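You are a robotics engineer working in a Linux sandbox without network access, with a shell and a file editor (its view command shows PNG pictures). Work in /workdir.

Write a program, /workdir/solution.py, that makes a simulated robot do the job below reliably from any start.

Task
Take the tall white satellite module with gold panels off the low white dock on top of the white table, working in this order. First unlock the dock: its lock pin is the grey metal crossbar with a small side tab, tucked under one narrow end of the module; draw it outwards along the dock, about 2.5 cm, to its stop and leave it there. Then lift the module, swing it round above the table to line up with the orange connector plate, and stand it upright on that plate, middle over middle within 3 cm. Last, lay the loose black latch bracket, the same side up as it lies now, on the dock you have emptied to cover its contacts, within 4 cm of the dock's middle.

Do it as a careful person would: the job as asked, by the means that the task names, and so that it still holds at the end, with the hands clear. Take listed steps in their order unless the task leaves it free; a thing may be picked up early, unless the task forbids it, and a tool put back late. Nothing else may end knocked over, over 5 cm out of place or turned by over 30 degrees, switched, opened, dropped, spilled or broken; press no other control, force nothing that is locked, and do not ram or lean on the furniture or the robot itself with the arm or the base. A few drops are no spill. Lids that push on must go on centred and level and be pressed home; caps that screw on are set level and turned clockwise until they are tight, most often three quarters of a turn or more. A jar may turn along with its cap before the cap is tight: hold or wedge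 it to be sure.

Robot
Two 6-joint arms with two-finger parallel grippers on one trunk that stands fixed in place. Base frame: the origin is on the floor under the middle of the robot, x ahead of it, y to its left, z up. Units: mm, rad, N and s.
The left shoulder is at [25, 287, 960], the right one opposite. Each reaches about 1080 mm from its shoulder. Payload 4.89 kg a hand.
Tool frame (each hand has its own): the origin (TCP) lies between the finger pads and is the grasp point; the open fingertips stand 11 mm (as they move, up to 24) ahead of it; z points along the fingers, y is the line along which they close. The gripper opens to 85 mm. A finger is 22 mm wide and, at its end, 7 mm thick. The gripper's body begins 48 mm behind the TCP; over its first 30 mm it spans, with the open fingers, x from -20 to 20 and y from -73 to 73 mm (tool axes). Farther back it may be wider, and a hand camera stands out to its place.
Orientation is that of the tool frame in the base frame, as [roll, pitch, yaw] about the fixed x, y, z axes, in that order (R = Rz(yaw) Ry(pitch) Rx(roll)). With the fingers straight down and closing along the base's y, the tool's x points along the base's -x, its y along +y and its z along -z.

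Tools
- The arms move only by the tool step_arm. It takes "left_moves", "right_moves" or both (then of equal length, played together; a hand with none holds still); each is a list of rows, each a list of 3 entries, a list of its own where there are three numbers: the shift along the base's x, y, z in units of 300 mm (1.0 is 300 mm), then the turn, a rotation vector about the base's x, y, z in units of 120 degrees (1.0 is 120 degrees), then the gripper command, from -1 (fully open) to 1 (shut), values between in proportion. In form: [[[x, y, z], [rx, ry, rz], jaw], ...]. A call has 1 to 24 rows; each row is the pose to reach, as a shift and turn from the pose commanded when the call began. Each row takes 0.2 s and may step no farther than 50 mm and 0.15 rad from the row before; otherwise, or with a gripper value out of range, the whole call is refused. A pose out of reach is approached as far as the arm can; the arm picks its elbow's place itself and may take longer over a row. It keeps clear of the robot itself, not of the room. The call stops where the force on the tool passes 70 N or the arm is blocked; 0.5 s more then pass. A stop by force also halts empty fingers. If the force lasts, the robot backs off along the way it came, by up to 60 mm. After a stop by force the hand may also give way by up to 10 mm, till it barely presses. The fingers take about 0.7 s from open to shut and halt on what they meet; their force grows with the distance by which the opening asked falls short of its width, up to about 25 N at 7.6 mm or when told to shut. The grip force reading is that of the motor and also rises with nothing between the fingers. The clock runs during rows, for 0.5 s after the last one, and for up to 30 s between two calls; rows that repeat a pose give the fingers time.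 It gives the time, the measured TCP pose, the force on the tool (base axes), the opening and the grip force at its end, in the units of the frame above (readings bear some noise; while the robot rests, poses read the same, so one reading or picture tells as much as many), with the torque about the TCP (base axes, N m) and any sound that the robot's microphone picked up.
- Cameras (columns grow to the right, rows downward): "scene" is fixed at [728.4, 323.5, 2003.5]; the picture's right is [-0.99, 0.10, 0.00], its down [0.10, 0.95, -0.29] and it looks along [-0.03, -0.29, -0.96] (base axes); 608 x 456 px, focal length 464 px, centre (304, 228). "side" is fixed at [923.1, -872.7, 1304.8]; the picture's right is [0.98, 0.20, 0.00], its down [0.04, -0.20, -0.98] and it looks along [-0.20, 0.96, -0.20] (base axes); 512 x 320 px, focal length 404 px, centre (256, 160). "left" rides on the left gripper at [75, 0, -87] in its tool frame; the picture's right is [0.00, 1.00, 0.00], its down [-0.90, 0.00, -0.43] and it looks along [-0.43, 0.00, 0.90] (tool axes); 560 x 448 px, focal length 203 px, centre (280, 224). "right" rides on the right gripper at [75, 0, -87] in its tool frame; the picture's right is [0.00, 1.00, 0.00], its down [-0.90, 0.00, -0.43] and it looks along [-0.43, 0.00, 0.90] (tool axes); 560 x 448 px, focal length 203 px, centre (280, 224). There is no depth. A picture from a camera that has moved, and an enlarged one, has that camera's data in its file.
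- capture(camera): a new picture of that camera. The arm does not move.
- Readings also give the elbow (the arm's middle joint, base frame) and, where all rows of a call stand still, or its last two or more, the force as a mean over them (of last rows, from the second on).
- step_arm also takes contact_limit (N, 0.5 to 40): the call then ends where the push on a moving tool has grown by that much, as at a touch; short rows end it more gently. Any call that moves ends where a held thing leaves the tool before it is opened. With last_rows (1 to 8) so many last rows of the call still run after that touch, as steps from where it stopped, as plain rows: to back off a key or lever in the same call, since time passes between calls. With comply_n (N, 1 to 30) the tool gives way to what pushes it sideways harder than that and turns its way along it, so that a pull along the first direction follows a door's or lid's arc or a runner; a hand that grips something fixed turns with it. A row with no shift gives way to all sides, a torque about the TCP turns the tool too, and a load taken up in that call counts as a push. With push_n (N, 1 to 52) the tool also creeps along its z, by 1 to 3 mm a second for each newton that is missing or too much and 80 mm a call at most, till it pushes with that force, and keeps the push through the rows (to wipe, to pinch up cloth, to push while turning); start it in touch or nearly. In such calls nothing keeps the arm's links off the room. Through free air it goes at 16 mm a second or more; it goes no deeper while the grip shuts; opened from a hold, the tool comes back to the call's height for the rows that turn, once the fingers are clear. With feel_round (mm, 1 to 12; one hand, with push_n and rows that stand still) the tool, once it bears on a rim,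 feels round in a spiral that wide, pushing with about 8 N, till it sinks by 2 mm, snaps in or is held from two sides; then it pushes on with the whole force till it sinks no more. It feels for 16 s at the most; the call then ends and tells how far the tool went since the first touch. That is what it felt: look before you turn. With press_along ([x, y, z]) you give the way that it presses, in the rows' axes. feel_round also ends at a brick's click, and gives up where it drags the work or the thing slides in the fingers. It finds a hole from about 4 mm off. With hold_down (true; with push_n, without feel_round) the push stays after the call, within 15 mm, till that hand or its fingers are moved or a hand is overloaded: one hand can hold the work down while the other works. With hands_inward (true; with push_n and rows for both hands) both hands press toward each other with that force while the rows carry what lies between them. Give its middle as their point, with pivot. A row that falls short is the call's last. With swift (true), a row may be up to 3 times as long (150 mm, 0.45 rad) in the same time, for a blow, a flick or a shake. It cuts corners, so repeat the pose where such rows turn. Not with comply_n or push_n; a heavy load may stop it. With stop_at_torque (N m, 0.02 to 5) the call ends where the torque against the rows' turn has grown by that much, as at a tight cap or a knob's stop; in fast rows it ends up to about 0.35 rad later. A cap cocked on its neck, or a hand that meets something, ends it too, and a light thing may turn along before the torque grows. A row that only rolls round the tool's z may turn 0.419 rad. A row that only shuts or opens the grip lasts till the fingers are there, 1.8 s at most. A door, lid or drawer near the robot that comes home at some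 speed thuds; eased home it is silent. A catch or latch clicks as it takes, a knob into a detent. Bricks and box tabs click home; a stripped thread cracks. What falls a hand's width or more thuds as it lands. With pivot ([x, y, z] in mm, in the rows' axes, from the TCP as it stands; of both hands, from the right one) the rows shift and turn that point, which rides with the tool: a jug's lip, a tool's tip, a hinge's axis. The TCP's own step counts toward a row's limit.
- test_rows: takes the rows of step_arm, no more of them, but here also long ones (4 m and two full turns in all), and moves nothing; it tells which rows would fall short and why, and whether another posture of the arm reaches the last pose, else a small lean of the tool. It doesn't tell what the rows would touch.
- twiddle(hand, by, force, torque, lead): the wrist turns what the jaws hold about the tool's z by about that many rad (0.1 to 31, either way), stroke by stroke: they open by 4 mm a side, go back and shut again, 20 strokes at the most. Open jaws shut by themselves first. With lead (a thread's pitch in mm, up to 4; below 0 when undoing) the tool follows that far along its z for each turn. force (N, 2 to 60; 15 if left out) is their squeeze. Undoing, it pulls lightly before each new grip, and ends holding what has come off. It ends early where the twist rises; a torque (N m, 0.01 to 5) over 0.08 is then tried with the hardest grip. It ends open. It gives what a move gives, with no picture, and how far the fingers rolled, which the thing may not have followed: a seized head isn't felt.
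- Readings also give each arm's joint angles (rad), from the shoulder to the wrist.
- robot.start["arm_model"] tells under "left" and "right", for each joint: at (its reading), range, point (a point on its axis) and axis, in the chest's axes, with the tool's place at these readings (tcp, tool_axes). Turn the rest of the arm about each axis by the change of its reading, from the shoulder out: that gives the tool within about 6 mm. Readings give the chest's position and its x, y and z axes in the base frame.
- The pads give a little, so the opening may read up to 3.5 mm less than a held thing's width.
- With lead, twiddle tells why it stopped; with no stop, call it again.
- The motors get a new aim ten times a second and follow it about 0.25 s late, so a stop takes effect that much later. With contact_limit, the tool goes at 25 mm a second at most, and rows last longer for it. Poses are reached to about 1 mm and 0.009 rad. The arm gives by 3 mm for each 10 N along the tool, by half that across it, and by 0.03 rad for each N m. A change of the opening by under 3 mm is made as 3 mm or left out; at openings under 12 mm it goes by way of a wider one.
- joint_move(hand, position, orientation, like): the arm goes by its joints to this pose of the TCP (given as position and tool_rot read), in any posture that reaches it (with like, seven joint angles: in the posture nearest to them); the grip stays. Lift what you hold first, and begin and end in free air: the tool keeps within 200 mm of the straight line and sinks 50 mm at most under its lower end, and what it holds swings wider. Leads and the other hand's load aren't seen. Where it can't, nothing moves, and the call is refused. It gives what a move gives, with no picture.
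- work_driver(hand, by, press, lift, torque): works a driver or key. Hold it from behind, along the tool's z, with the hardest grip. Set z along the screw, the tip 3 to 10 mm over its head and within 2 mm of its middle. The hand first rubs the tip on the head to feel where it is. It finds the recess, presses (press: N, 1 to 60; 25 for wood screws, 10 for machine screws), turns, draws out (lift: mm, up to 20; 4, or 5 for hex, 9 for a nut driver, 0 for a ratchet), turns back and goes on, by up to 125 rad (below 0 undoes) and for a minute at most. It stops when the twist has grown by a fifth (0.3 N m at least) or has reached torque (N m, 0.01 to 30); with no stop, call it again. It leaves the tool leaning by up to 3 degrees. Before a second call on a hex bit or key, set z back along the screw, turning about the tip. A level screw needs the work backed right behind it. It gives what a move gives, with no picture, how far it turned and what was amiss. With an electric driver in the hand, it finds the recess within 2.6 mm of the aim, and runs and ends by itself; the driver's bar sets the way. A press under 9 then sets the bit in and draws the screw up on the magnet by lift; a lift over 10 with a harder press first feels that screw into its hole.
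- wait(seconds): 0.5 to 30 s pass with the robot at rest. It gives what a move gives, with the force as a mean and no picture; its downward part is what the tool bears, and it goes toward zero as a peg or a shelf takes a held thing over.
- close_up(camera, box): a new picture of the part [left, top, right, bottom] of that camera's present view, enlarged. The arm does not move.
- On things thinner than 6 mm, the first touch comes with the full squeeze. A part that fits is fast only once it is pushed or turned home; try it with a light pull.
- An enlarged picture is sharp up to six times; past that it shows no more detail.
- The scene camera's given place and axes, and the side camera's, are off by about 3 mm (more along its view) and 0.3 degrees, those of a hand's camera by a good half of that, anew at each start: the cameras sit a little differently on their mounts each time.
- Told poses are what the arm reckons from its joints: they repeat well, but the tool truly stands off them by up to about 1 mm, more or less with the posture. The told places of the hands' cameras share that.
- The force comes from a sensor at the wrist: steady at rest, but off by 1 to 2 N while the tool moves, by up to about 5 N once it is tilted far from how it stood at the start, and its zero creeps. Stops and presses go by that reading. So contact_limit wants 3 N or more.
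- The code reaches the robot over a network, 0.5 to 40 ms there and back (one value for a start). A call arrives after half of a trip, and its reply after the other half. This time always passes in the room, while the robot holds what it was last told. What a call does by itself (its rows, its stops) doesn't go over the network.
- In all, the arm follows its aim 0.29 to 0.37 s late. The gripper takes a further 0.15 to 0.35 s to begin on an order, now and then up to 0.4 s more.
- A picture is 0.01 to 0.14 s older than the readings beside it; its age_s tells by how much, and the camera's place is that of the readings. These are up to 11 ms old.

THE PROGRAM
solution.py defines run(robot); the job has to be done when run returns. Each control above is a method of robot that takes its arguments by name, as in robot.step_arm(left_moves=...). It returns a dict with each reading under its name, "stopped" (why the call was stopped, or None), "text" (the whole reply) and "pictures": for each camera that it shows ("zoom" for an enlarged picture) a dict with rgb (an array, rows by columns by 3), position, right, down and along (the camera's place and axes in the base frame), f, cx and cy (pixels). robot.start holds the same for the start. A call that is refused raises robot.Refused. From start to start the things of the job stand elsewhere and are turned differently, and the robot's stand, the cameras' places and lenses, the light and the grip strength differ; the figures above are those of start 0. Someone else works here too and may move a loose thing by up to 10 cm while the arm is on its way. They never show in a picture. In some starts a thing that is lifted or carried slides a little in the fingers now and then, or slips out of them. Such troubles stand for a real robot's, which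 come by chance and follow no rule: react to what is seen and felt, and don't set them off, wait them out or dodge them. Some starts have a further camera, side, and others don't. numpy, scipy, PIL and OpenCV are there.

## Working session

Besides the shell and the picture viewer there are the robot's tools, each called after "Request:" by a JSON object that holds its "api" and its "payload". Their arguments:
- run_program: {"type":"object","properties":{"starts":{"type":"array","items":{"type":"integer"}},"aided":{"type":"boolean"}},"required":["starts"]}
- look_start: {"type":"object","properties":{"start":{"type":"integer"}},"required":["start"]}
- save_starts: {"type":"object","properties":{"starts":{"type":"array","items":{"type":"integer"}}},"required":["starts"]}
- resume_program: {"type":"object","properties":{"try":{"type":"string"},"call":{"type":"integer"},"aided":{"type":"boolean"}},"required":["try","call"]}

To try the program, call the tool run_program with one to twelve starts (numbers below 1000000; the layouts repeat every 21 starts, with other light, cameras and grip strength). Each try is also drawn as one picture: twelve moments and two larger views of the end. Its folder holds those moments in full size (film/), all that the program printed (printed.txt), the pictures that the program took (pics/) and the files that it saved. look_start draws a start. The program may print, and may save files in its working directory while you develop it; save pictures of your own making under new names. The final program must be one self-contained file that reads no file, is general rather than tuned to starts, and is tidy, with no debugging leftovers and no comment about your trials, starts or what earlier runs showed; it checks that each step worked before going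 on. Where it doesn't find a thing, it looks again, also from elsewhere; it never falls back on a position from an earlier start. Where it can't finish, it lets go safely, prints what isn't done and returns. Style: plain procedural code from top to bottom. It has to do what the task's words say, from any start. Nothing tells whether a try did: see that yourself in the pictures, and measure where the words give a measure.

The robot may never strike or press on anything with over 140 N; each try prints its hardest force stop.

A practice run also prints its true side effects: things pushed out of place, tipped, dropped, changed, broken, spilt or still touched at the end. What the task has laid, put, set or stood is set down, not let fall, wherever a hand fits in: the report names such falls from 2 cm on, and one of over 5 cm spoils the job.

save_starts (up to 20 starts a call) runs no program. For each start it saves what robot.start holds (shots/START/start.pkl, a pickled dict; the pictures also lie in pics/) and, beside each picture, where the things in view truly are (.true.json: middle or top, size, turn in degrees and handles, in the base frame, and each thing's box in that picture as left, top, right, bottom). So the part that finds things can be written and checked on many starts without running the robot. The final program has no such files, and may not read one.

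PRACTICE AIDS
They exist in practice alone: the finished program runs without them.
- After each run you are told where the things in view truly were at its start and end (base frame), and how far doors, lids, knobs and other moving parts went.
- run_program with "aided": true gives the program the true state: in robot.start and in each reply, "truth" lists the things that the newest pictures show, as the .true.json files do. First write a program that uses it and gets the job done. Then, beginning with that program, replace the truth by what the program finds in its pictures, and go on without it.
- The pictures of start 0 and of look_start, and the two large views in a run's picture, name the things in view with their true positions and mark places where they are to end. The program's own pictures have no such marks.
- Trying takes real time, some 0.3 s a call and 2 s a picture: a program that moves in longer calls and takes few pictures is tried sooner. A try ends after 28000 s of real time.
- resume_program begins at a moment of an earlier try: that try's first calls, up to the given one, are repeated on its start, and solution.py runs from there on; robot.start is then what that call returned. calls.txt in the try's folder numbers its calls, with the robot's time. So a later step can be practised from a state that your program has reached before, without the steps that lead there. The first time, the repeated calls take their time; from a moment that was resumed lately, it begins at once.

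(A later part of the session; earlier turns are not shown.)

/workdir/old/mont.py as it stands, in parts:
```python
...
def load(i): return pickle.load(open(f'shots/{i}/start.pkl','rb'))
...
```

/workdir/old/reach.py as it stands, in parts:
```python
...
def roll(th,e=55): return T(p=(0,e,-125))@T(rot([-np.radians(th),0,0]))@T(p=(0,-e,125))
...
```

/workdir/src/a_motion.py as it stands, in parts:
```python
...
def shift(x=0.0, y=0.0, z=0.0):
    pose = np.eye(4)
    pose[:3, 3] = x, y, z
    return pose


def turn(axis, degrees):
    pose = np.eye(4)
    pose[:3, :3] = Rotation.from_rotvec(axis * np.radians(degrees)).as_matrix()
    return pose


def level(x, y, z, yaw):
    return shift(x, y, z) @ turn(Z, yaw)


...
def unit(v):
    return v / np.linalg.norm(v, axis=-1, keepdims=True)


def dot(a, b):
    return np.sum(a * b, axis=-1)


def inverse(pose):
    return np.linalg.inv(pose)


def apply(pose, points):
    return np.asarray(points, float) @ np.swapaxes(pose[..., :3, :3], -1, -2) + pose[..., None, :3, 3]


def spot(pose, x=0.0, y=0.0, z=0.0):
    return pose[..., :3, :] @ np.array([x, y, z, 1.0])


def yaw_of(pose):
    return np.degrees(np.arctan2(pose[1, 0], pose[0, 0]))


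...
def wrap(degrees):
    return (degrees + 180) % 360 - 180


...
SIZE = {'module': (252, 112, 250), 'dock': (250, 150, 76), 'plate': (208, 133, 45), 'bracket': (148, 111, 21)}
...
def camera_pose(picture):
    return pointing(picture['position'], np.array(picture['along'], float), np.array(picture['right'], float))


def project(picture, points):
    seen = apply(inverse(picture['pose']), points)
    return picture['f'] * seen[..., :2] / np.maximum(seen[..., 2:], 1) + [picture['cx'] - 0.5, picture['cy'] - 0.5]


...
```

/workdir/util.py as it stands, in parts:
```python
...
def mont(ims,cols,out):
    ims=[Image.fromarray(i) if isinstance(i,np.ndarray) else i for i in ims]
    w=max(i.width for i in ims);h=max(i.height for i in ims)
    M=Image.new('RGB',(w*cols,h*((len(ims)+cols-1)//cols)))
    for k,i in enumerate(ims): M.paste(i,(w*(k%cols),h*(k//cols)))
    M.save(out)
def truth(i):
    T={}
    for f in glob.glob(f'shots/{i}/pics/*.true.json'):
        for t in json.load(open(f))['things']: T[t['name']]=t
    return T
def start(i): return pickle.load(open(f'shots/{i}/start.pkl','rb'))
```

View /workdir/v/a.png

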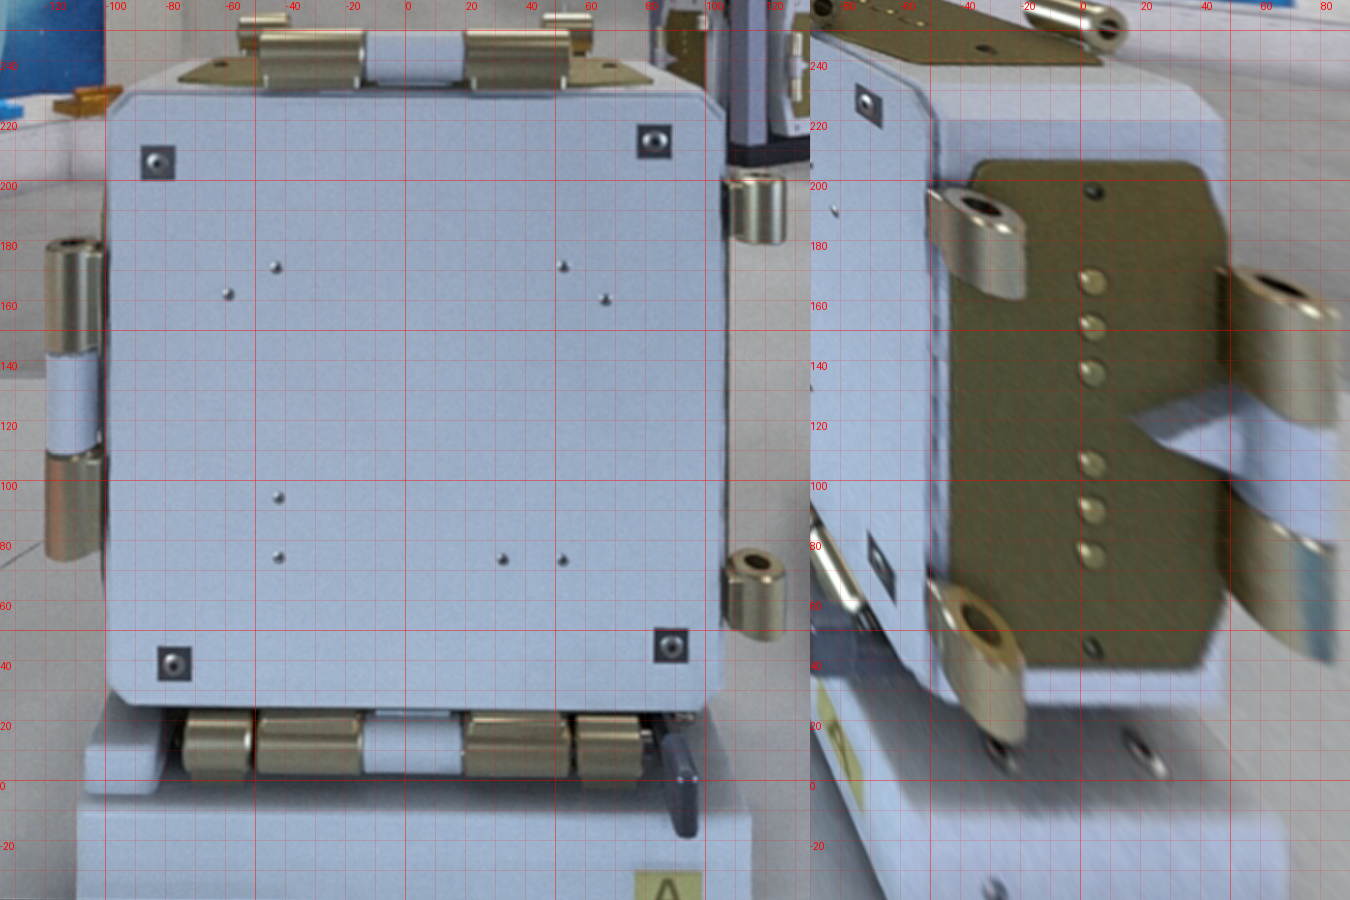

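```bash
cd /workdir; cat > src/b_vision.py <<'EOF'


# ---------------------------------------------------------------- what the things look like

GOLD, ORANGE, DARK, PALE = range(4)


def colour_maps(picture):
    """How gold, orange, dark and pale (not gold) each pixel is; edges are steps of 0.1 to 0.4."""
    if 'maps' not in picture:
        red, green, blue = np.moveaxis(cv2.GaussianBlur(picture['rgb'].astype(np.float32), (0, 0), 0.8), -1, 0)
        orange = (red - green) / (red + green + 20)
        gold = (green - blue) / (green + blue + 20) - 1.5 * np.maximum(orange - 0.1, 0)
        picture['maps'] = np.array([gold, orange, -0.25 * np.log(np.maximum(red, np.maximum(green, blue)) + 10), -gold])
    return picture['maps']


def mirrored(points):
    return [(side * x, y) for x, y in points for side in (1, -1)]


def slab(points, *heights):
    return np.array([(x, y, z) for x, y in points for z in heights], float)


def barrel(begin, end, y, z, radius):
    around = np.linspace(0, 2 * np.pi, 20, endpoint=False)
    return np.array([(x, y + radius * np.cos(a), z + radius * np.sin(a)) for x in (begin, end) for a in around])


def module_shape(d):
    """Convex parts as (colour, corners, the way a flat part faces)."""
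    panel = slab(mirrored([(d[0], -d[1]), (d[0], d[2]), (d[3], -d[4]), (d[5], d[6])]), d[7])
    marker = np.array([(d[8] + a, -d[10], d[9] + b) for a in (-d[11], d[11]) for b in (-d[11], d[11])])
    middle = shift(0, 0, 125)
    parts = [(GOLD, apply(middle @ face, panel), face[:3, 2])
             for face in (np.eye(4), turn(Y, -90), turn(Z, 180) @ turn(Y, -90))]
    parts += [(DARK, apply(middle @ turn(Y, quarter), marker * [1, side, 1]), -side * Y)
              for quarter in (0, 90, 180, 270) for side in (1, -1)]
    return parts + [(PALE, np.array([(0, -d[12], 230), (-d[13], -36, 230), (d[13], -36, 230), (0, -36, d[14])]), Z)]


def plate_shape(d):
    base = mirrored([(d[0] - d[2] * (1 - np.cos(a)), side * (d[1] - d[2] * (1 - np.sin(a)))) for a in np.radians([0, 30, 60, 90]) for side in (1, -1)])
    barrels = [(-d[5], d[5], d[6]), (d[7], d[8], -d[9]), (-d[8], -d[7], -d[9])]
    return [(ORANGE, slab(base, d[3], d[4]), None)] + [(ORANGE, barrel(*row, d[10], d[11]), None) for row in barrels]


def bracket_shape(d):
    half = slab([(0, d[0]), (d[1], d[2]), (d[3], d[4]), (d[3], d[5]), (d[1], d[6]), (0, d[7])], d[8], d[9])
    parts = [half, barrel(d[10], d[11], d[12], d[16], d[17]), barrel(d[13], d[14], d[15], d[16], d[17])]
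    return [(DARK, part * [side, 1, 1], None) for part in parts for side in (1, -1)]


DIMS = {'module': [84, 37, 36, 60, 45, 65, 45, 105, 80, 86, 49, 5.7, 11, 8, 244],
        'plate': [103.5, 53, 8, 1, 26, 53, 56, 53, 104, 56, 34, 10.3],
        'bracket': [36, 66, 39, 74, 17, -13, -35, -32, 0, 8, 43, 66, 46, 24, 46, -46, 11, 9.5]}
MAKERS = {'module': module_shape, 'plate': plate_shape, 'bracket': bracket_shape}
SHAPES = {name: MAKERS[name](DIMS[name]) for name in DIMS}


# ---------------------------------------------------------------- finding things

def outline(picture, name, pose, shapes=None):
    """Points on the thing's visible edges (own frame), their outward normals in the picture, their colours."""
    height, width = picture['rgb'].shape[:2]
    eye = spot(inverse(pose) @ picture['pose'])
    covered = np.zeros((height, width), np.uint8)
    rows = []
    for number, (colour, points, facing) in enumerate((shapes or SHAPES)[name]):
        if facing is not None and unit(eye - points.mean(0)) @ facing < 0.15:
            continue
        pixels = project(picture, apply(pose, points))
        ring = cv2.convexHull(pixels.astype(np.float32), returnPoints=False)[:, 0]
        if facing is None:
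            cv2.fillConvexPoly(covered, np.round(np.clip(pixels[ring], -1e4, 1e4) * 8).astype(np.int32), 1, shift=3)
        for a, b in zip(ring, np.roll(ring, -1)):
            along = pixels[b] - pixels[a]
            count = int(np.linalg.norm(points[b] - points[a]) / 4 + 0.3)
            if count and np.linalg.norm(along) > 4:
                normal = unit(np.array([along[1], -along[0]]))
                rows += [(*(points[a] + k * (points[b] - points[a])), *normal, colour, number, a, b, k) for k in (np.arange(count) + 0.5) / count]
    rows = np.array(rows).reshape(-1, 10)
    outside = np.round(project(picture, apply(pose, rows[:, :3])) + 3 * rows[:, 3:5]).astype(int)
    shown = np.all((outside > 3) & (outside < [width - 4, height - 4]), 1)
    shown[shown] = covered[outside[shown, 1], outside[shown, 0]] == 0
    picture['rows'] = rows[shown]
    return rows[shown, :3], rows[shown, 3:5], rows[shown, 5]


def contrast(picture, pixels, normals, colours, reach):
    """By how much each edge's colour is stronger just inside than just outside."""
    def sample(at):
        where = [np.broadcast_to(colours, at.shape[:-1]), at[..., 1], at[..., 0]]
        return ndimage.map_coordinates(colour_maps(picture), where, order=1, mode='nearest')
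    return sample(pixels - reach * normals) - sample(pixels + reach * normals)


def scale(picture, pose):
    """Pixels to the millimetre at this place."""
    return picture['f'] / max(spot(inverse(picture['pose']) @ pose)[2], 50)


def best_of(picture, name, poses, span):
    """Of these poses, each moved across the view by up to span, the one whose edges fit best."""
    steps = np.array(list(product(np.arange(-span, span + 1, 3.0), repeat=2)))
    best = (-np.inf, poses[0])
    for pose in poses:
        points, normals, colours = outline(picture, name, pose)
        if len(points) > 10:
            moves = steps @ picture['pose'][:3, :2].T
            pixels = project(picture, apply(pose, points) + moves[:, None])
            scores = np.minimum(contrast(picture, pixels, normals, colours, max(2.5 * scale(picture, pose), 1.5)), 0.15).mean(1)
            best = max(best, (scores.max(), shift(*moves[scores.argmax()]) @ pose), key=lambda entry: entry[0])
    return best[1]


def edges(picture, name, pose, span, shapes=None):
    """The outline's points, normals, the pixels where an edge lies within span (mm), and whether it does."""
    points, normals, colours = outline(picture, name, pose, shapes)
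    pixels = project(picture, apply(pose, points))
    offsets = np.linspace(-1, 1, 41) * max(span * scale(picture, pose), 2.5)
    steps = contrast(picture, pixels + offsets[:, None, None] * normals, normals, colours, 1.5)
    peak = steps.argmax(0)
    found = (steps.max(0) > 0.035) & (peak > 0) & (peak < 40)
    return points, normals, pixels + offsets[peak, None] * normals, found


def fit(picture, name, pose, upright=True):
    """Refines a pose on the picture's edges. Gives it with the share of the outline that was found there."""
    slack = np.array([50, 50, 3, 0.005, 0.005, 0.3] if upright else [50, 50, 50, 0.3, 0.3, 0.3])
    centre = spot(pose, 0, 0, SIZE[name][2] / 2)
    change = np.zeros(6)

    def moved(by):
        spun = np.eye(4)
        spun[:3, :3] = Rotation.from_rotvec(by[3:]).as_matrix()
        return shift(*(centre + by[:3])) @ spun @ shift(*-centre) @ pose

    for span in (8, 5, 4, 3, 2, 2):
        points, normals, seen, found = edges(picture, name, moved(change), span)
        if found.sum() < 12:
            return pose, 0.0

        def misses(by):
            return dot(project(picture, apply(moved(by), points)) - seen, normals)

        for _ in range(3):
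            miss = misses(change)
            slope = np.array([misses(change + 1e-3 * step) - miss for step in np.eye(6)]).T / 1e-3
            weight = found / (1 + (miss / max(0.25 * span * scale(picture, pose), 0.7)) ** 2) ** 2
            change -= np.linalg.solve(slope.T * weight @ slope + np.diag(slack ** -2), slope.T * weight @ miss + change / slack ** 2)
    return moved(change), float(np.mean(found & (np.abs(misses(change)) < max(0.8 * scale(picture, pose), 1.0))))


GRID = 4.0
GRID_POINTS = np.stack(np.meshgrid(np.arange(250, 1350, GRID), np.arange(-950, 1000, GRID)), -1)


def from_above(picture, image, height):
    """The image laid out on the level plane at this height."""
    pixels = project(picture, np.dstack([GRID_POINTS, np.full(GRID_POINTS.shape[:2], height)])).astype(np.float32)
    return cv2.remap(image, pixels[..., 0], pixels[..., 1], cv2.INTER_LINEAR)


def table_colour(picture):
    pixels = picture['rgb'].reshape(-1, 3)[::7].astype(np.float32)
    light = pixels.min(1)
    return np.median(pixels[light >= np.percentile(light, 60)], axis=0)


def candidates(picture, name, foot):
    """The likeliest places of the thing, standing at this height, in a whole picture."""
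    colour = SHAPES[name][0][0]
    white = colour_maps({'rgb': np.tile(table_colour(picture), (3, 3, 1))})[colour, 1, 1]
    low, high = {GOLD: (0.07, 0.16), ORANGE: (0.10, 0.20), DARK: (0.22, 0.34)}[colour]
    parts = [points for _, points, _ in SHAPES[name][:1 if name == 'module' else None]]
    strength = np.clip((colour_maps(picture)[colour] - white - low) / (high - low), 0, 1)
    strength = from_above(picture, strength, foot + parts[0][:, 2].max())
    yaws = np.arange(0, 360, 7.5)
    scores = []
    for yaw in yaws:
        inside = np.zeros((75, 75), np.uint8)
        for points in parts:
            ring = cv2.convexHull(np.round((apply(turn(Z, yaw), points)[:, :2] / GRID + 37) * 8).astype(np.int32))
            cv2.fillConvexPoly(inside, ring, 1, shift=3)
        around = cv2.dilate(inside, np.ones((9, 9), np.uint8)) - inside
        scores.append(cv2.filter2D(strength, -1, inside / inside.sum() - around / around.sum(), borderType=cv2.BORDER_CONSTANT))
    top, yaw = np.max(scores, 0), yaws[np.argmax(scores, 0)]
    peaks = np.argwhere((top == ndimage.maximum_filter(top, 25)) & (top > 0.3))
    peaks = sorted(map(tuple, peaks), key=lambda peak: -top[peak])[:3]
    job_debug.append([round(float(top[p]), 2) for p in peaks])
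    return [level(*GRID_POINTS[peak], foot, yaw[peak]) for peak in peaks]


job_debug = []
EOF
cat src/a_motion.py src/b_vision.py > solution.py
cat > vz.py <<'EOF'
from solution import *
import solution as S
from PIL import Image
import util,pickle,glob
def draw(p,name,pose,shapes=None,span=2):
    im=p['rgb'].copy()
    pts,n,seen,found=edges(p,name,pose,span,shapes); px=project(p,apply(pose,pts))
    miss=np.abs(dot(px-seen,n))
    for a,f,m in zip(px,found,miss):
        cv2.circle(im,tuple(int(v) for v in np.round(a*8)),10,(0,255,0) if f and m<max(1,.8*scale(p,pose)) else (255,255,0) if f else (255,0,255),-1,cv2.LINE_AA,3)
    return im
def views():
    out=[]
    for d in sorted(glob.glob('runs/*/views.pkl')):
        th,vs=pickle.load(open(d,'rb'))
        for i,(n,p) in enumerate(vs):
            if n!='all': out.append((d.split('/')[1]+':'+str(i),n,p,th[n]))
    return out
EOF
cat > t2.py <<'EOF'
from vz import *
import time
ims=[]
for tag,n,p,T in views():
    if 'start0' not in tag: continue
    t=time.time(); A=best_of(p,n,[T],18); B,q=fit(p,n,A); E=inverse(T)@B
    print(tag,n,p['camera'],E[:3,3].round(1),round(yaw_of(E),2),round(q,2),round(time.time()-t,2))
    if int(tag.split(':')[1]) in (1,4,6,7,9,11): ims.append(draw(p,n,B)[:448,:560])
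util.mont(ims,3,'v/a.png')
EOF
python3 t2.py
```

```text
021_start0:1 module scene [-8.2 -8.7  6.6] -0.48 0.52 0.13
021_start0:2 plate scene [-8.9 -5.4  7.3] 0.0 0.86 0.09
021_start0:3 bracket scene [ 1.9  6.6 -2.6] 0.23 0.54 0.1
021_start0:4 module left [ 1.  -0.   0.8] 0.52 0.88 0.05
021_start0:5 module left [ 1.2 -0.1  0.8] 0.37 0.67 0.08
021_start0:6 module left [ 0.1 -0.9  2.8] -0.12 0.51 0.11
021_start0:7 plate left [1.  2.3 0.9] 0.09 0.82 0.1
021_start0:8 plate left [-0.   1.1 -0.6] 0.03 0.69 0.09
021_start0:9 plate left [-0.9  2.3  1.3] -0.15 0.87 0.1
021_start0:10 bracket left [ 1.4 -2.5 -3. ] 0.04 0.49 0.09
021_start0:11 bracket left [ 2.8 -5.2 -1.1] 0.83 0.63 0.09
021_start0:12 module right [2.4 0.4 0.1] 0.43 0.81 0.05
021_start0:13 module right [ 0.2 -1.5 -2.3] -0.11 0.59 0.08
021_start0:14 module right [ 1.1  0.2 -0.7] 0.13 0.52 0.12
021_start0:15 plate right [ 2.3  3.4 -0.4] -0.42 0.82 0.09
021_start0:16 plate right [ 0.8 -0.8 -2. ] -0.25 0.97 0.08
021_start0:17 plate right [ 0.6  3.6 -0. ] -0.43 0.88 0.1
021_start0:18 bracket right [-1.2 -3.3 -3.5] -0.03 0.56 0.09
021_start0:19 bracket right [ 1.2 -6.9 -2.6] 0.64 0.62 0.09
```

View /workdir/v/a.png

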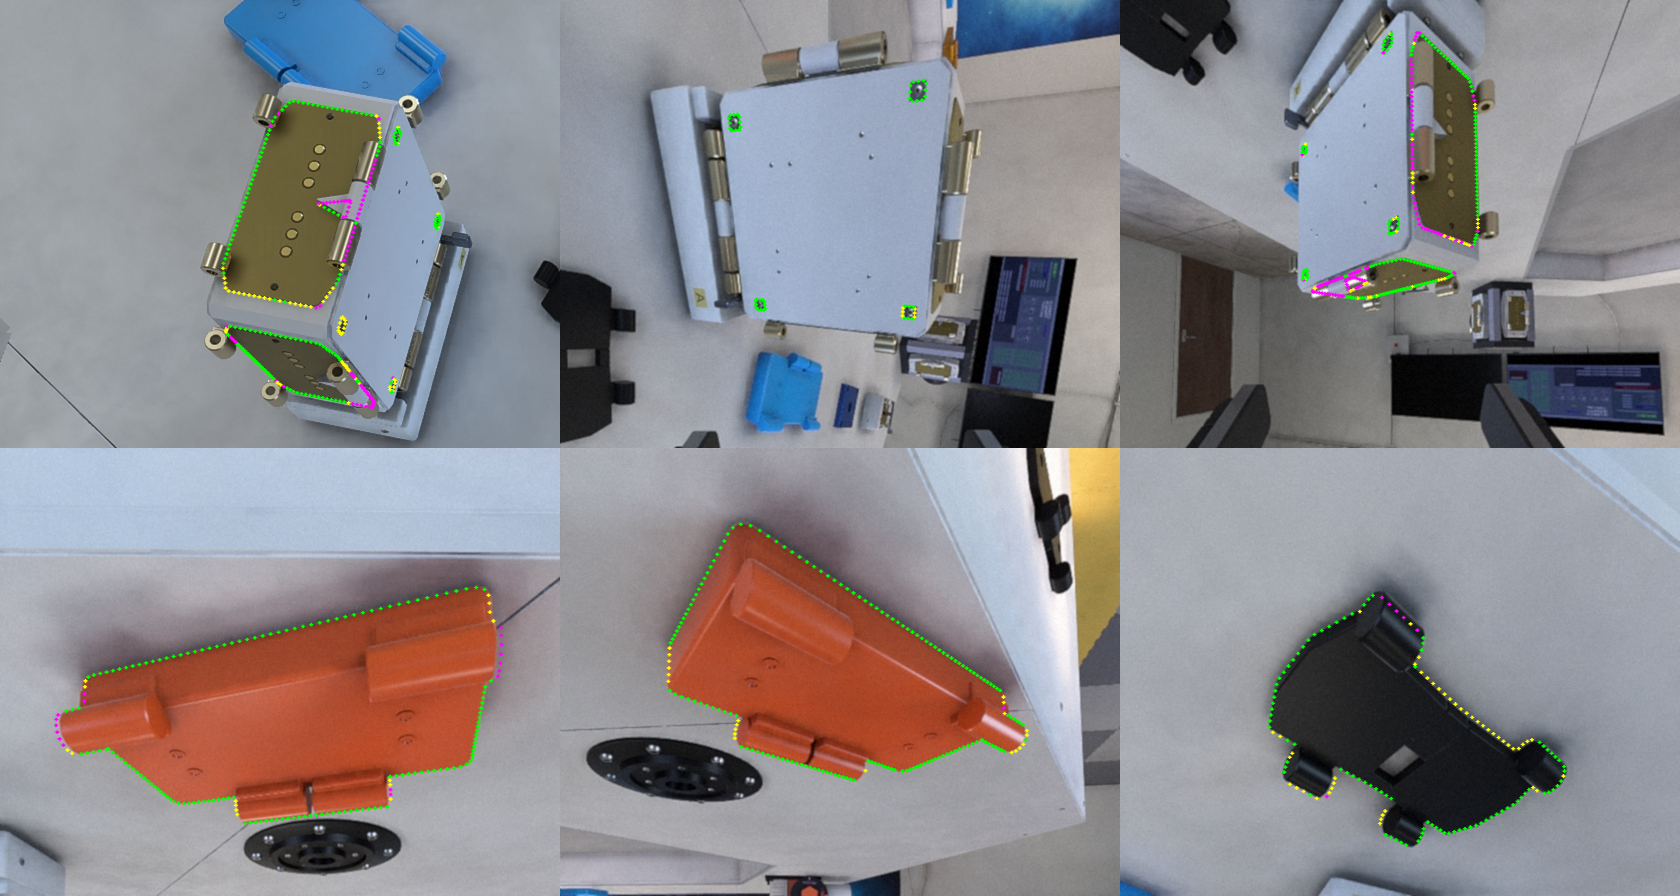

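```bash
cd /workdir; cat > ba.py <<'EOF'
from vz import *
import sys
name=sys.argv[1]
V=[(tag,p,T) for tag,n,p,T in views() if n==name]
d=np.array(DIMS[name],float); d0=d.copy(); mk=MAKERS[name]
poses=[]
for tag,p,T in V:
    A=best_of(p,name,[T],18); poses.append(fit(p,name,A)[0])
def dpose(P,x):
    R=np.eye(4);R[:3,:3]=Rotation.from_rotvec(x[3:]).as_matrix(); return P@shift(*x[:3])@R
for it in range(9):
    span=[4,4,3,3,2,2,1.5,1.5,1.5][it]
    sh={name:mk(d)}; D=[mk(d+1e-2*e) for e in np.eye(len(d))]
    n=len(d)+6*len(V); H=np.zeros((n,n)); g=np.zeros(n); allr=[]
    H[:len(d),:len(d)]+=np.eye(len(d))/4; g[:len(d)]+=(d-d0)/4
    for k,((tag,p,T),P) in enumerate(zip(V,poses)):
        pts,nr,seen,found=edges(p,name,P,span,sh); rows=p['rows']
        def at(S): return np.array([S[int(r[6])][1][int(r[7])]*(1-r[9])+S[int(r[6])][1][int(r[8])]*r[9] for r in rows])
        res=lambda P,pts: dot(project(p,apply(P,pts))-seen,nr)
        r=res(P,pts)
        J=np.array([(res(P,at(S))-r)/1e-2 for S in D]+[(res(dpose(P,1e-4*e),pts)-r)/1e-4 for e in np.eye(6)]).T
        w=found/(1+(r/max(.3*span*scale(p,P),.6))**2)**2
        idx=np.r_[np.arange(len(d)),len(d)+6*k+np.arange(6)]
        H[np.ix_(idx,idx)]+=J.T*w@J; g[idx]+=J.T*w@r; allr+=list(np.abs(r[found])/scale(p,P))
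        E=inverse(T)@P; e=np.r_[E[:3,3],Rotation.from_matrix(E[:3,:3]).as_rotvec()]
        s=np.array([6,6,6,.006,.006,.01]) if p['camera']=='scene' else np.array([1.5,1.5,1.5,.003,.003,.008])
        H[idx[-6:],idx[-6:]]+=1/s**2; g[idx[-6:]]+=e/s**2
    x=-np.linalg.solve(H,g); d+=x[:len(d)]
    poses=[dpose(P,x[len(d)+6*k:][:6]) for k,P in enumerate(poses)]
print(name,np.median(allr).round(3),d.round(1).tolist())
print('sd',np.sqrt(np.diag(np.linalg.inv(H)))[:len(d)].round(2))
E=np.array([(inverse(T)@P)[:3,3] for (tag,p,T),P in zip(V,poses) if p['camera']!='scene']); print('mean',E.mean(0).round(2),'sd',E.std(0).round(2))
EOF
for n in module plate bracket; do python3 ba.py $n; done
```

```text
module 0.327 [83.7, 35.4, 35.4, 60.2, 45.4, 65.4, 45.0, 105.8, 80.1, 86.3, 50.1, 5.8, 11.0, 9.4, 245.1]
sd [0.08 0.2  0.24 0.53 0.17 0.6  0.11 0.1  0.09 0.1  0.11 0.04 0.82 0.49
 0.73]
mean [-0.16  0.08  0.19] sd [1.4  1.46 1.58]
plate 0.15 [103.3, 53.6, 7.0, 2.1, 25.9, 51.7, 56.0, 52.0, 101.4, 56.1, 34.5, 10.1]
sd [0.14 0.08 0.18 0.42 0.4  0.11 0.11 0.12 0.15 0.1  0.4  0.06]
mean [ 0.37  0.19 -0.03] sd [1.34 1.67 1.49]
bracket 0.15 [32.9, 65.7, 37.1, 73.6, 14.8, -15.0, -35.8, -33.6, 0.5, 7.4, 44.3, 65.7, 45.8, 25.4, 46.6, -46.2, 10.9, 8.9]
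sd [0.34 0.13 0.35 0.14 0.4  0.42 0.36 0.36 0.56 0.55 0.1  0.13 0.33 0.07
 0.1  0.37 0.54 0.04]
mean [ 0.88 -0.43 -0.05] sd [1.14 1.75 2.08]
```

```bash
cd /workdir; python3 - <<'EOF'
s=open('ba.py').read()
s=s.replace("d=np.array(DIMS[name],float); d0=d.copy(); mk=MAKERS[name]","""
def mk(d):
    P=module_shape(d[:15]); out=[]
    for i,(c,pts,f) in enumerate(P):
        if i<3: pts=pts+d[15+3*i:18+3*i]
        elif i<11 and (i-3)%2==0: k=24+(i-3)//2*3; pts=pts+d[k:k+3]
        out.append((c,pts,f))
    return out
d=np.r_[[83.7, 35.4, 35.4, 60.2, 45.4, 65.4, 45.0, 105.8, 80.1, 86.3, 50.1, 5.8, 11.0, 9.4, 245.1],np.zeros(21)]; d0=d.copy()
""")
s+="\nprint(d[15:].reshape(-1,3).round(1))\nfor c,p,f in mk(d)[:11]: print(c,p.mean(0).round(1),f.round())\n"
open('ba2.py','w').write(s)
EOF
python3 ba2.py module
```

```text
module 0.294 [83.7, 35.2, 35.4, 60.2, 45.2, 65.3, 45.1, 105.7, 80.0, 86.7, 50.2, 5.8, 11.1, 9.8, 247.5, -0.1, 0.1, 0.4, 0.3, 0.3, -0.3, -0.2, 0.0, 0.2, -0.3, -0.0, 1.6, -1.0, -0.4, 0.4, -0.2, 0.1, -0.4, 0.6, 0.3, 0.4]
sd [0.12 0.78 0.79 0.53 0.77 0.62 0.77 1.01 0.9  0.9  0.95 0.03 0.8  0.5
 0.5  0.18 0.85 1.03 1.04 0.89 0.44 1.04 0.95 0.43 0.92 0.91 0.96 0.92
 0.91 0.99 0.92 0.91 0.99 0.92 0.91 0.96]
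mean [0.01 0.06 0.08] sd [1.4  1.75 1.6 ]
[[-0.1  0.1  0.4]
 [ 0.3  0.3 -0.3]
 [-0.2  0.   0.2]
 [-0.3 -0.   1.6]
 [-1.  -0.4  0.4]
 [-0.2  0.1 -0.4]
 [ 0.6  0.3  0.4]]
0 [-1.000e-01  1.000e-01  2.311e+02] [0. 0. 1.]
0 [-105.4    0.3  124.7] [-1.  0.  0.]
0 [105.5   0.  125.2] [ 1. -0.  0.]
2 [ 79.7 -50.3 213.3] [-0. -1. -0.]
2 [ 80.   50.2 211.7] [0. 1. 0.]
2 [ 85.7 -50.6  45.5] [-0. -1. -0.]
2 [86.7 50.2 45. ] [0. 1. 0.]
2 [-80.2 -50.1  37.9] [-0. -1. -0.]
2 [-80.   50.2  38.3] [0. 1. 0.]
2 [-86.1 -49.9 205.4] [-0. -1. -0.]
2 [-86.7  50.2 205. ] [0. 1. 0.]
```

```bash
cd /workdir; python3 - <<'EOF'
s=open('src/b_vision.py').read()
a=s.index('def module_shape(d):'); b=s.index('# ---------------------------------------------------------------- finding things')
s=s[:a]+'''def module_shape():
    """Convex parts as (colour, corners, the way it faces). Parts of no colour only hide others."""
    middle = shift(0, 0, 125.2)
    panel = slab(mirrored([(83.7, 35.4), (83.7, -35.4), (60.2, -45.3), (65.4, 45.1)]), 105.7)
    hinges = [barrel(-54, 54, -45.5, 115, 10), barrel(54, 78, 45.5, 115, 10), barrel(-78, -54, 45.5, 115, 10)]
    parts = [(PALE, np.array([(0, -11, 231), (-9.5, -36, 231), (9.5, -36, 231), (0, -36, 246)]), Z)]
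    for face in (np.eye(4), turn(Y, -90), turn(Z, 180) @ turn(Y, -90)):
        parts += [(GOLD, apply(middle @ face, panel), face[:3, 2])]
        parts += [(None, apply(middle @ face, hinge), face[:3, 2]) for hinge in hinges]
    for (x, z), side in product([(80, 88), (86, -79.7), (-80, -87.3), (-86, 80.2)], (1, -1)):
        square = [(x + a, 50.2 * side, z + b) for a, b in product((-5.8, 5.8), repeat=2)]
        parts += [(DARK, apply(middle, square), side * Y)]
    return parts


def plate_shape():
    bend = [(96.3 + 7 * np.cos(a), side * (46.6 + 7 * np.sin(a))) for a in np.radians([0, 30, 60, 90]) for side in (1, -1)]
    hinges = [barrel(*row, 34.5, 10.1) for row in [(-51.7, 51.7, 56), (52, 101.4, -56), (-101.4, -52, -56)]]
    return [(ORANGE, part, None) for part in [slab(mirrored(bend), 2.1, 25.9), *hinges]]


def bracket_shape():
    half = slab([(0, 32.9), (65.7, 37.1), (73.6, 15), (73.6, -15), (65.7, -35.8), (0, -33.6)], 0.5, 7.4)
    hinges = [barrel(44.3, 65.7, 46, 10.9, 8.9), barrel(25.4, 46.6, -46, 10.9, 8.9)]
    return [(DARK, part * [side, 1, 1], None) for part in [half, *hinges] for side in (1, -1)]


SHAPES = {'module': module_shape(), 'plate': plate_shape(), 'bracket': bracket_shape()}


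'''+s[b:]
s=s.replace('''        if facing is not None and unit(eye - points.mean(0)) @ facing < 0.15:
            continue''','''        if facing is not None and unit(eye - points.mean(0)) @ facing < 0.2:
            continue''')
s=s.replace('''        if facing is None:
            cv2.fill''','''        if facing is None or colour is None:
            cv2.fill''')
s=s.replace("if count and np.linalg.norm(along) > 4:","if colour is not None and count and np.linalg.norm(along) > 4:")
s=s.replace('''    colour = SHAPES[name][0][0]
''','''    seen = SHAPES[name][1:2] if name == 'module' else SHAPES[name]
    colour, parts = seen[0][0], [points for _, points, _ in seen]
''').replace('''    parts = [points for _, points, _ in SHAPES[name][:1 if name == 'module' else None]]
''','')
open('src/b_vision.py','w').write(s)
EOF
cat src/a_motion.py src/b_vision.py > solution.py
cat > t2.py <<'EOF'
from vz import *
import time,collections
R=collections.defaultdict(list)
for tag,n,p,T in views():
    res=[]
    for fl in (0,180):
        A=best_of(p,n,[T@turn(Z,fl)],18); B,q=fit(p,n,A); res.append((B,q))
    E=inverse(T)@res[0][0]
    R[n,p['camera']=='scene'].append([*E[:3,3],yaw_of(E),res[0][1],res[1][1]])
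    if res[0][1]<.65 or res[1][1]>res[0][1]-.1: print(tag,n,p['camera'],E[:3,3].round(1),round(res[0][1],2),round(res[1][1],2))
for k,v in R.items(): v=np.array(v); print(k,len(v),'mean',v.mean(0).round(2),'sd',v.std(0).round(2),'max',np.abs(v).max(0).round(2))
# coarse search on saved starts
for i in list(range(21))+list(range(100,120)):
    s=util.start(i); T=util.truth(i); p=s['pictures']['scene']; p=dict(p,pose=camera_pose(p)); line=[]
    for n,N,foot in (('module','satellite module',975),('plate','spare connector plate',920),('bracket','small latch bracket',920)):
        c=candidates(p,n,foot); t=T.get(N)
        e=[np.hypot(*(x[:2,3]-t['centre'][:2])) for x in c]
        line.append(f"{n[0]} {job_debug[-1]} {int(e[0]) if e else None} {int(wrap(yaw_of(c[0])-t['yaw'])) if e else ''}")
    print(i,' | '.join(line))
EOF
python3 t2.py
```

```text
021_start11:6 module left [-0.7 -1.8  1.2] 0.58 0.35
('module', True) 4 mean [-1.83 -3.06  1.41 -0.39  0.94  0.49] sd [4.67 2.13 3.28 0.07 0.02 0.06] max [6.61 6.75 5.57 0.49 0.96 0.57]
('plate', True) 4 mean [ 1.02 -4.25  5.27 -0.15  0.93  0.51] sd [5.95 1.23 4.03 0.24 0.04 0.1 ] max [8.91 5.9  8.8  0.55 0.99 0.65]
('bracket', True) 4 mean [1.81 0.49 2.04 0.23 0.82 0.61] sd [3.64 4.69 2.21 0.36 0.06 0.05] max [4.73 8.29 4.81 0.54 0.9  0.69]
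('module', False) 24 mean [ 0.03 -0.03  0.19 -0.32  0.91  0.35] sd [1.6  2.12 1.77 0.22 0.1  0.14] max [3.08 4.12 3.07 0.63 1.   0.59]
('plate', False) 21 mean [ 0.36  0.27 -0.04 -0.1   0.93  0.55] sd [1.35 1.66 1.53 0.28 0.09 0.12] max [3.5  3.8  2.73 0.56 1.   0.7 ]
('bracket', False) 16 mean [ 0.89 -0.52 -0.08  0.23  0.86  0.65] sd [1.18 1.77 2.23 0.33 0.06 0.04] max [2.83 4.14 4.45 0.69 0.96 0.71]
0 m [0.83, 0.49, 0.49] 4 -178 | p [0.94] 11 1 | b [0.83, 0.48, 0.46] 7 -3
1 m [0.83, 0.62, 0.53] 2 -178 | p [0.83] 8 -4 | b [0.78, 0.5, 0.48] 3 2
2 m [0.85, 0.63, 0.56] 10 -178 | p [0.89] 11 -2 | b [0.79, 0.44, 0.37] 12 -2
3 m [0.85, 0.5, 0.47] 7 -178 | p [0.9] 7 -3 | b [0.74, 0.57, 0.48] 8 3
4 m [0.84, 0.52, 0.49] 6 -178 | p [0.74] 6 1 | b [0.82, 0.51, 0.47] 5 0
5 m [0.83, 0.63, 0.63] 3 -178 | p [0.88] 3 0 | b [0.86, 0.45] 5 0
6 m [0.86, 0.5, 0.48] 5 -178 | p [0.93] 5 0 | b [0.79, 0.4, 0.37] 6 -3
7 m [0.83, 0.58, 0.53] 4 -178 | p [0.91] 3 -2 | b [0.81, 0.65, 0.49] 4 -1
8 m [0.85, 0.6, 0.59] 5 2 | p [0.93] 3 0 | b [0.83, 0.66, 0.51] 5 2
9 m [0.85, 0.59, 0.58] 3 -178 | p [0.92] 6 -1 | b [0.84, 0.52, 0.51] 6 0
10 m [0.84, 0.64, 0.5] 3 -178 | p [0.93] 3 -1 | b [0.77, 0.59, 0.38] 2 4
11 m [0.84, 0.6, 0.53] 4 2 | p [0.95] 5 0 | b [0.84, 0.56, 0.45] 5 3
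12 m [0.85, 0.5, 0.5] 2 -178 | p [0.91] 3 -2 | b [0.83, 0.59, 0.38] 3 2
13 m [0.84, 0.66, 0.54] 2 -178 | p [0.88] 5 -2 | b [0.59, 0.46] 3 0
14 m [0.83, 0.64, 0.52] 5 -178 | p [0.84] 4 -2 | b [0.74, 0.5, 0.44] 4 -1
15 m [0.83, 0.51, 0.49] 5 -178 | p [0.91] 6 -2 | b [0.84, 0.52, 0.49] 5 2
16 m [0.84, 0.56, 0.5] 3 2 | p [0.89] 2 -1 | b [0.85, 0.45, 0.41] 1 -1
17 m [0.84, 0.55, 0.54] 5 -178 | p [0.94] 5 -2 | b [0.84, 0.46] 7 -1
18 m [0.84, 0.48, 0.48] 7 -178 | p [0.91] 3 -3 | b [0.83, 0.54, 0.52] 8 2
19 m [0.85, 0.54, 0.54] 2 -178 | p [0.89] 2 0 | b [0.82, 0.67, 0.58] 3 -3
20 m [0.84, 0.61, 0.5] 6 -178 | p [0.89] 7 2 | b [0.82, 0.56, 0.52] 6 2
100 m [0.86, 0.57, 0.52] 1 -178 | p [0.9] 2 -1 | b [0.84, 0.55, 0.34] 3 -1
101 m [0.85, 0.55, 0.52] 4 -178 | p [0.94] 5 -2 | b [0.85, 0.68, 0.48] 3 -1
102 m [0.83, 0.59, 0.48] 8 -178 | p [0.9] 10 -3 | b [0.77, 0.48] 12 2
103 m [0.83, 0.55, 0.48] 8 -178 | p [0.91] 10 0 | b [0.78, 0.56, 0.49] 9 -3
104 m [0.82, 0.56, 0.48] 6 -178 | p [0.94] 1 2 | b [0.81, 0.51, 0.5] 2 2
105 m [0.86, 0.5, 0.49] 4 2 | p [0.9] 2 1 | b [0.83, 0.44, 0.41] 6 -3
106 m [0.85, 0.64, 0.51] 4 -178 | p [0.88] 2 2 | b [0.8, 0.56, 0.41] 2 2
107 m [0.85, 0.66, 0.62] 10 -178 | p [0.88] 8 -2 | b [0.82, 0.46, 0.44] 4 -3
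108 m [0.85, 0.54, 0.47] 5 -178 | p [0.9] 6 -3 | b [0.8, 0.52, 0.48] 4 3
109 m [0.83, 0.65, 0.5] 2 -178 | p [0.9] 2 1 | b [0.76, 0.54, 0.43] 3 0
110 m [0.83, 0.33, 0.33] 7 -178 | p [0.94] 9 0 | b [0.78, 0.6, 0.47] 7 0
111 m [0.85, 0.49, 0.48] 2 -178 | p [0.95] 6 0 | b [0.83, 0.59] 6 -3
112 m [0.85, 0.58, 0.5] 2 -178 | p [0.92] 1 -2 | b [0.81, 0.45, 0.4] 2 -1
113 m [0.85, 0.63, 0.62] 4 2 | p [0.92] 9 0 | b [0.85, 0.58, 0.47] 6 2
114 m [0.84, 0.53, 0.5] 1 -178 | p [0.89] 4 -1 | b [0.82, 0.48, 0.32] 2 0
115 m [0.84, 0.5, 0.5] 10 -178 | p [0.91] 10 -1 | b [0.78, 0.62, 0.57] 11 4
116 m [0.82, 0.46] 3 2 | p [0.95] 1 0 | b [0.8, 0.48, 0.47] 4 3
117 m [0.85, 0.56, 0.51] 3 -178 | p [0.89] 2 -2 | b [0.83, 0.5, 0.48] 5 2
118 m [0.83, 0.52, 0.52] 12 -178 | p [0.92] 5 -2 | b [0.83, 0.47, 0.39] 9 0
119 m [0.83, 0.62, 0.54] 5 -178 | p [0.92] 5 -2 | b [0.82, 0.56, 0.48] 8 -2
```

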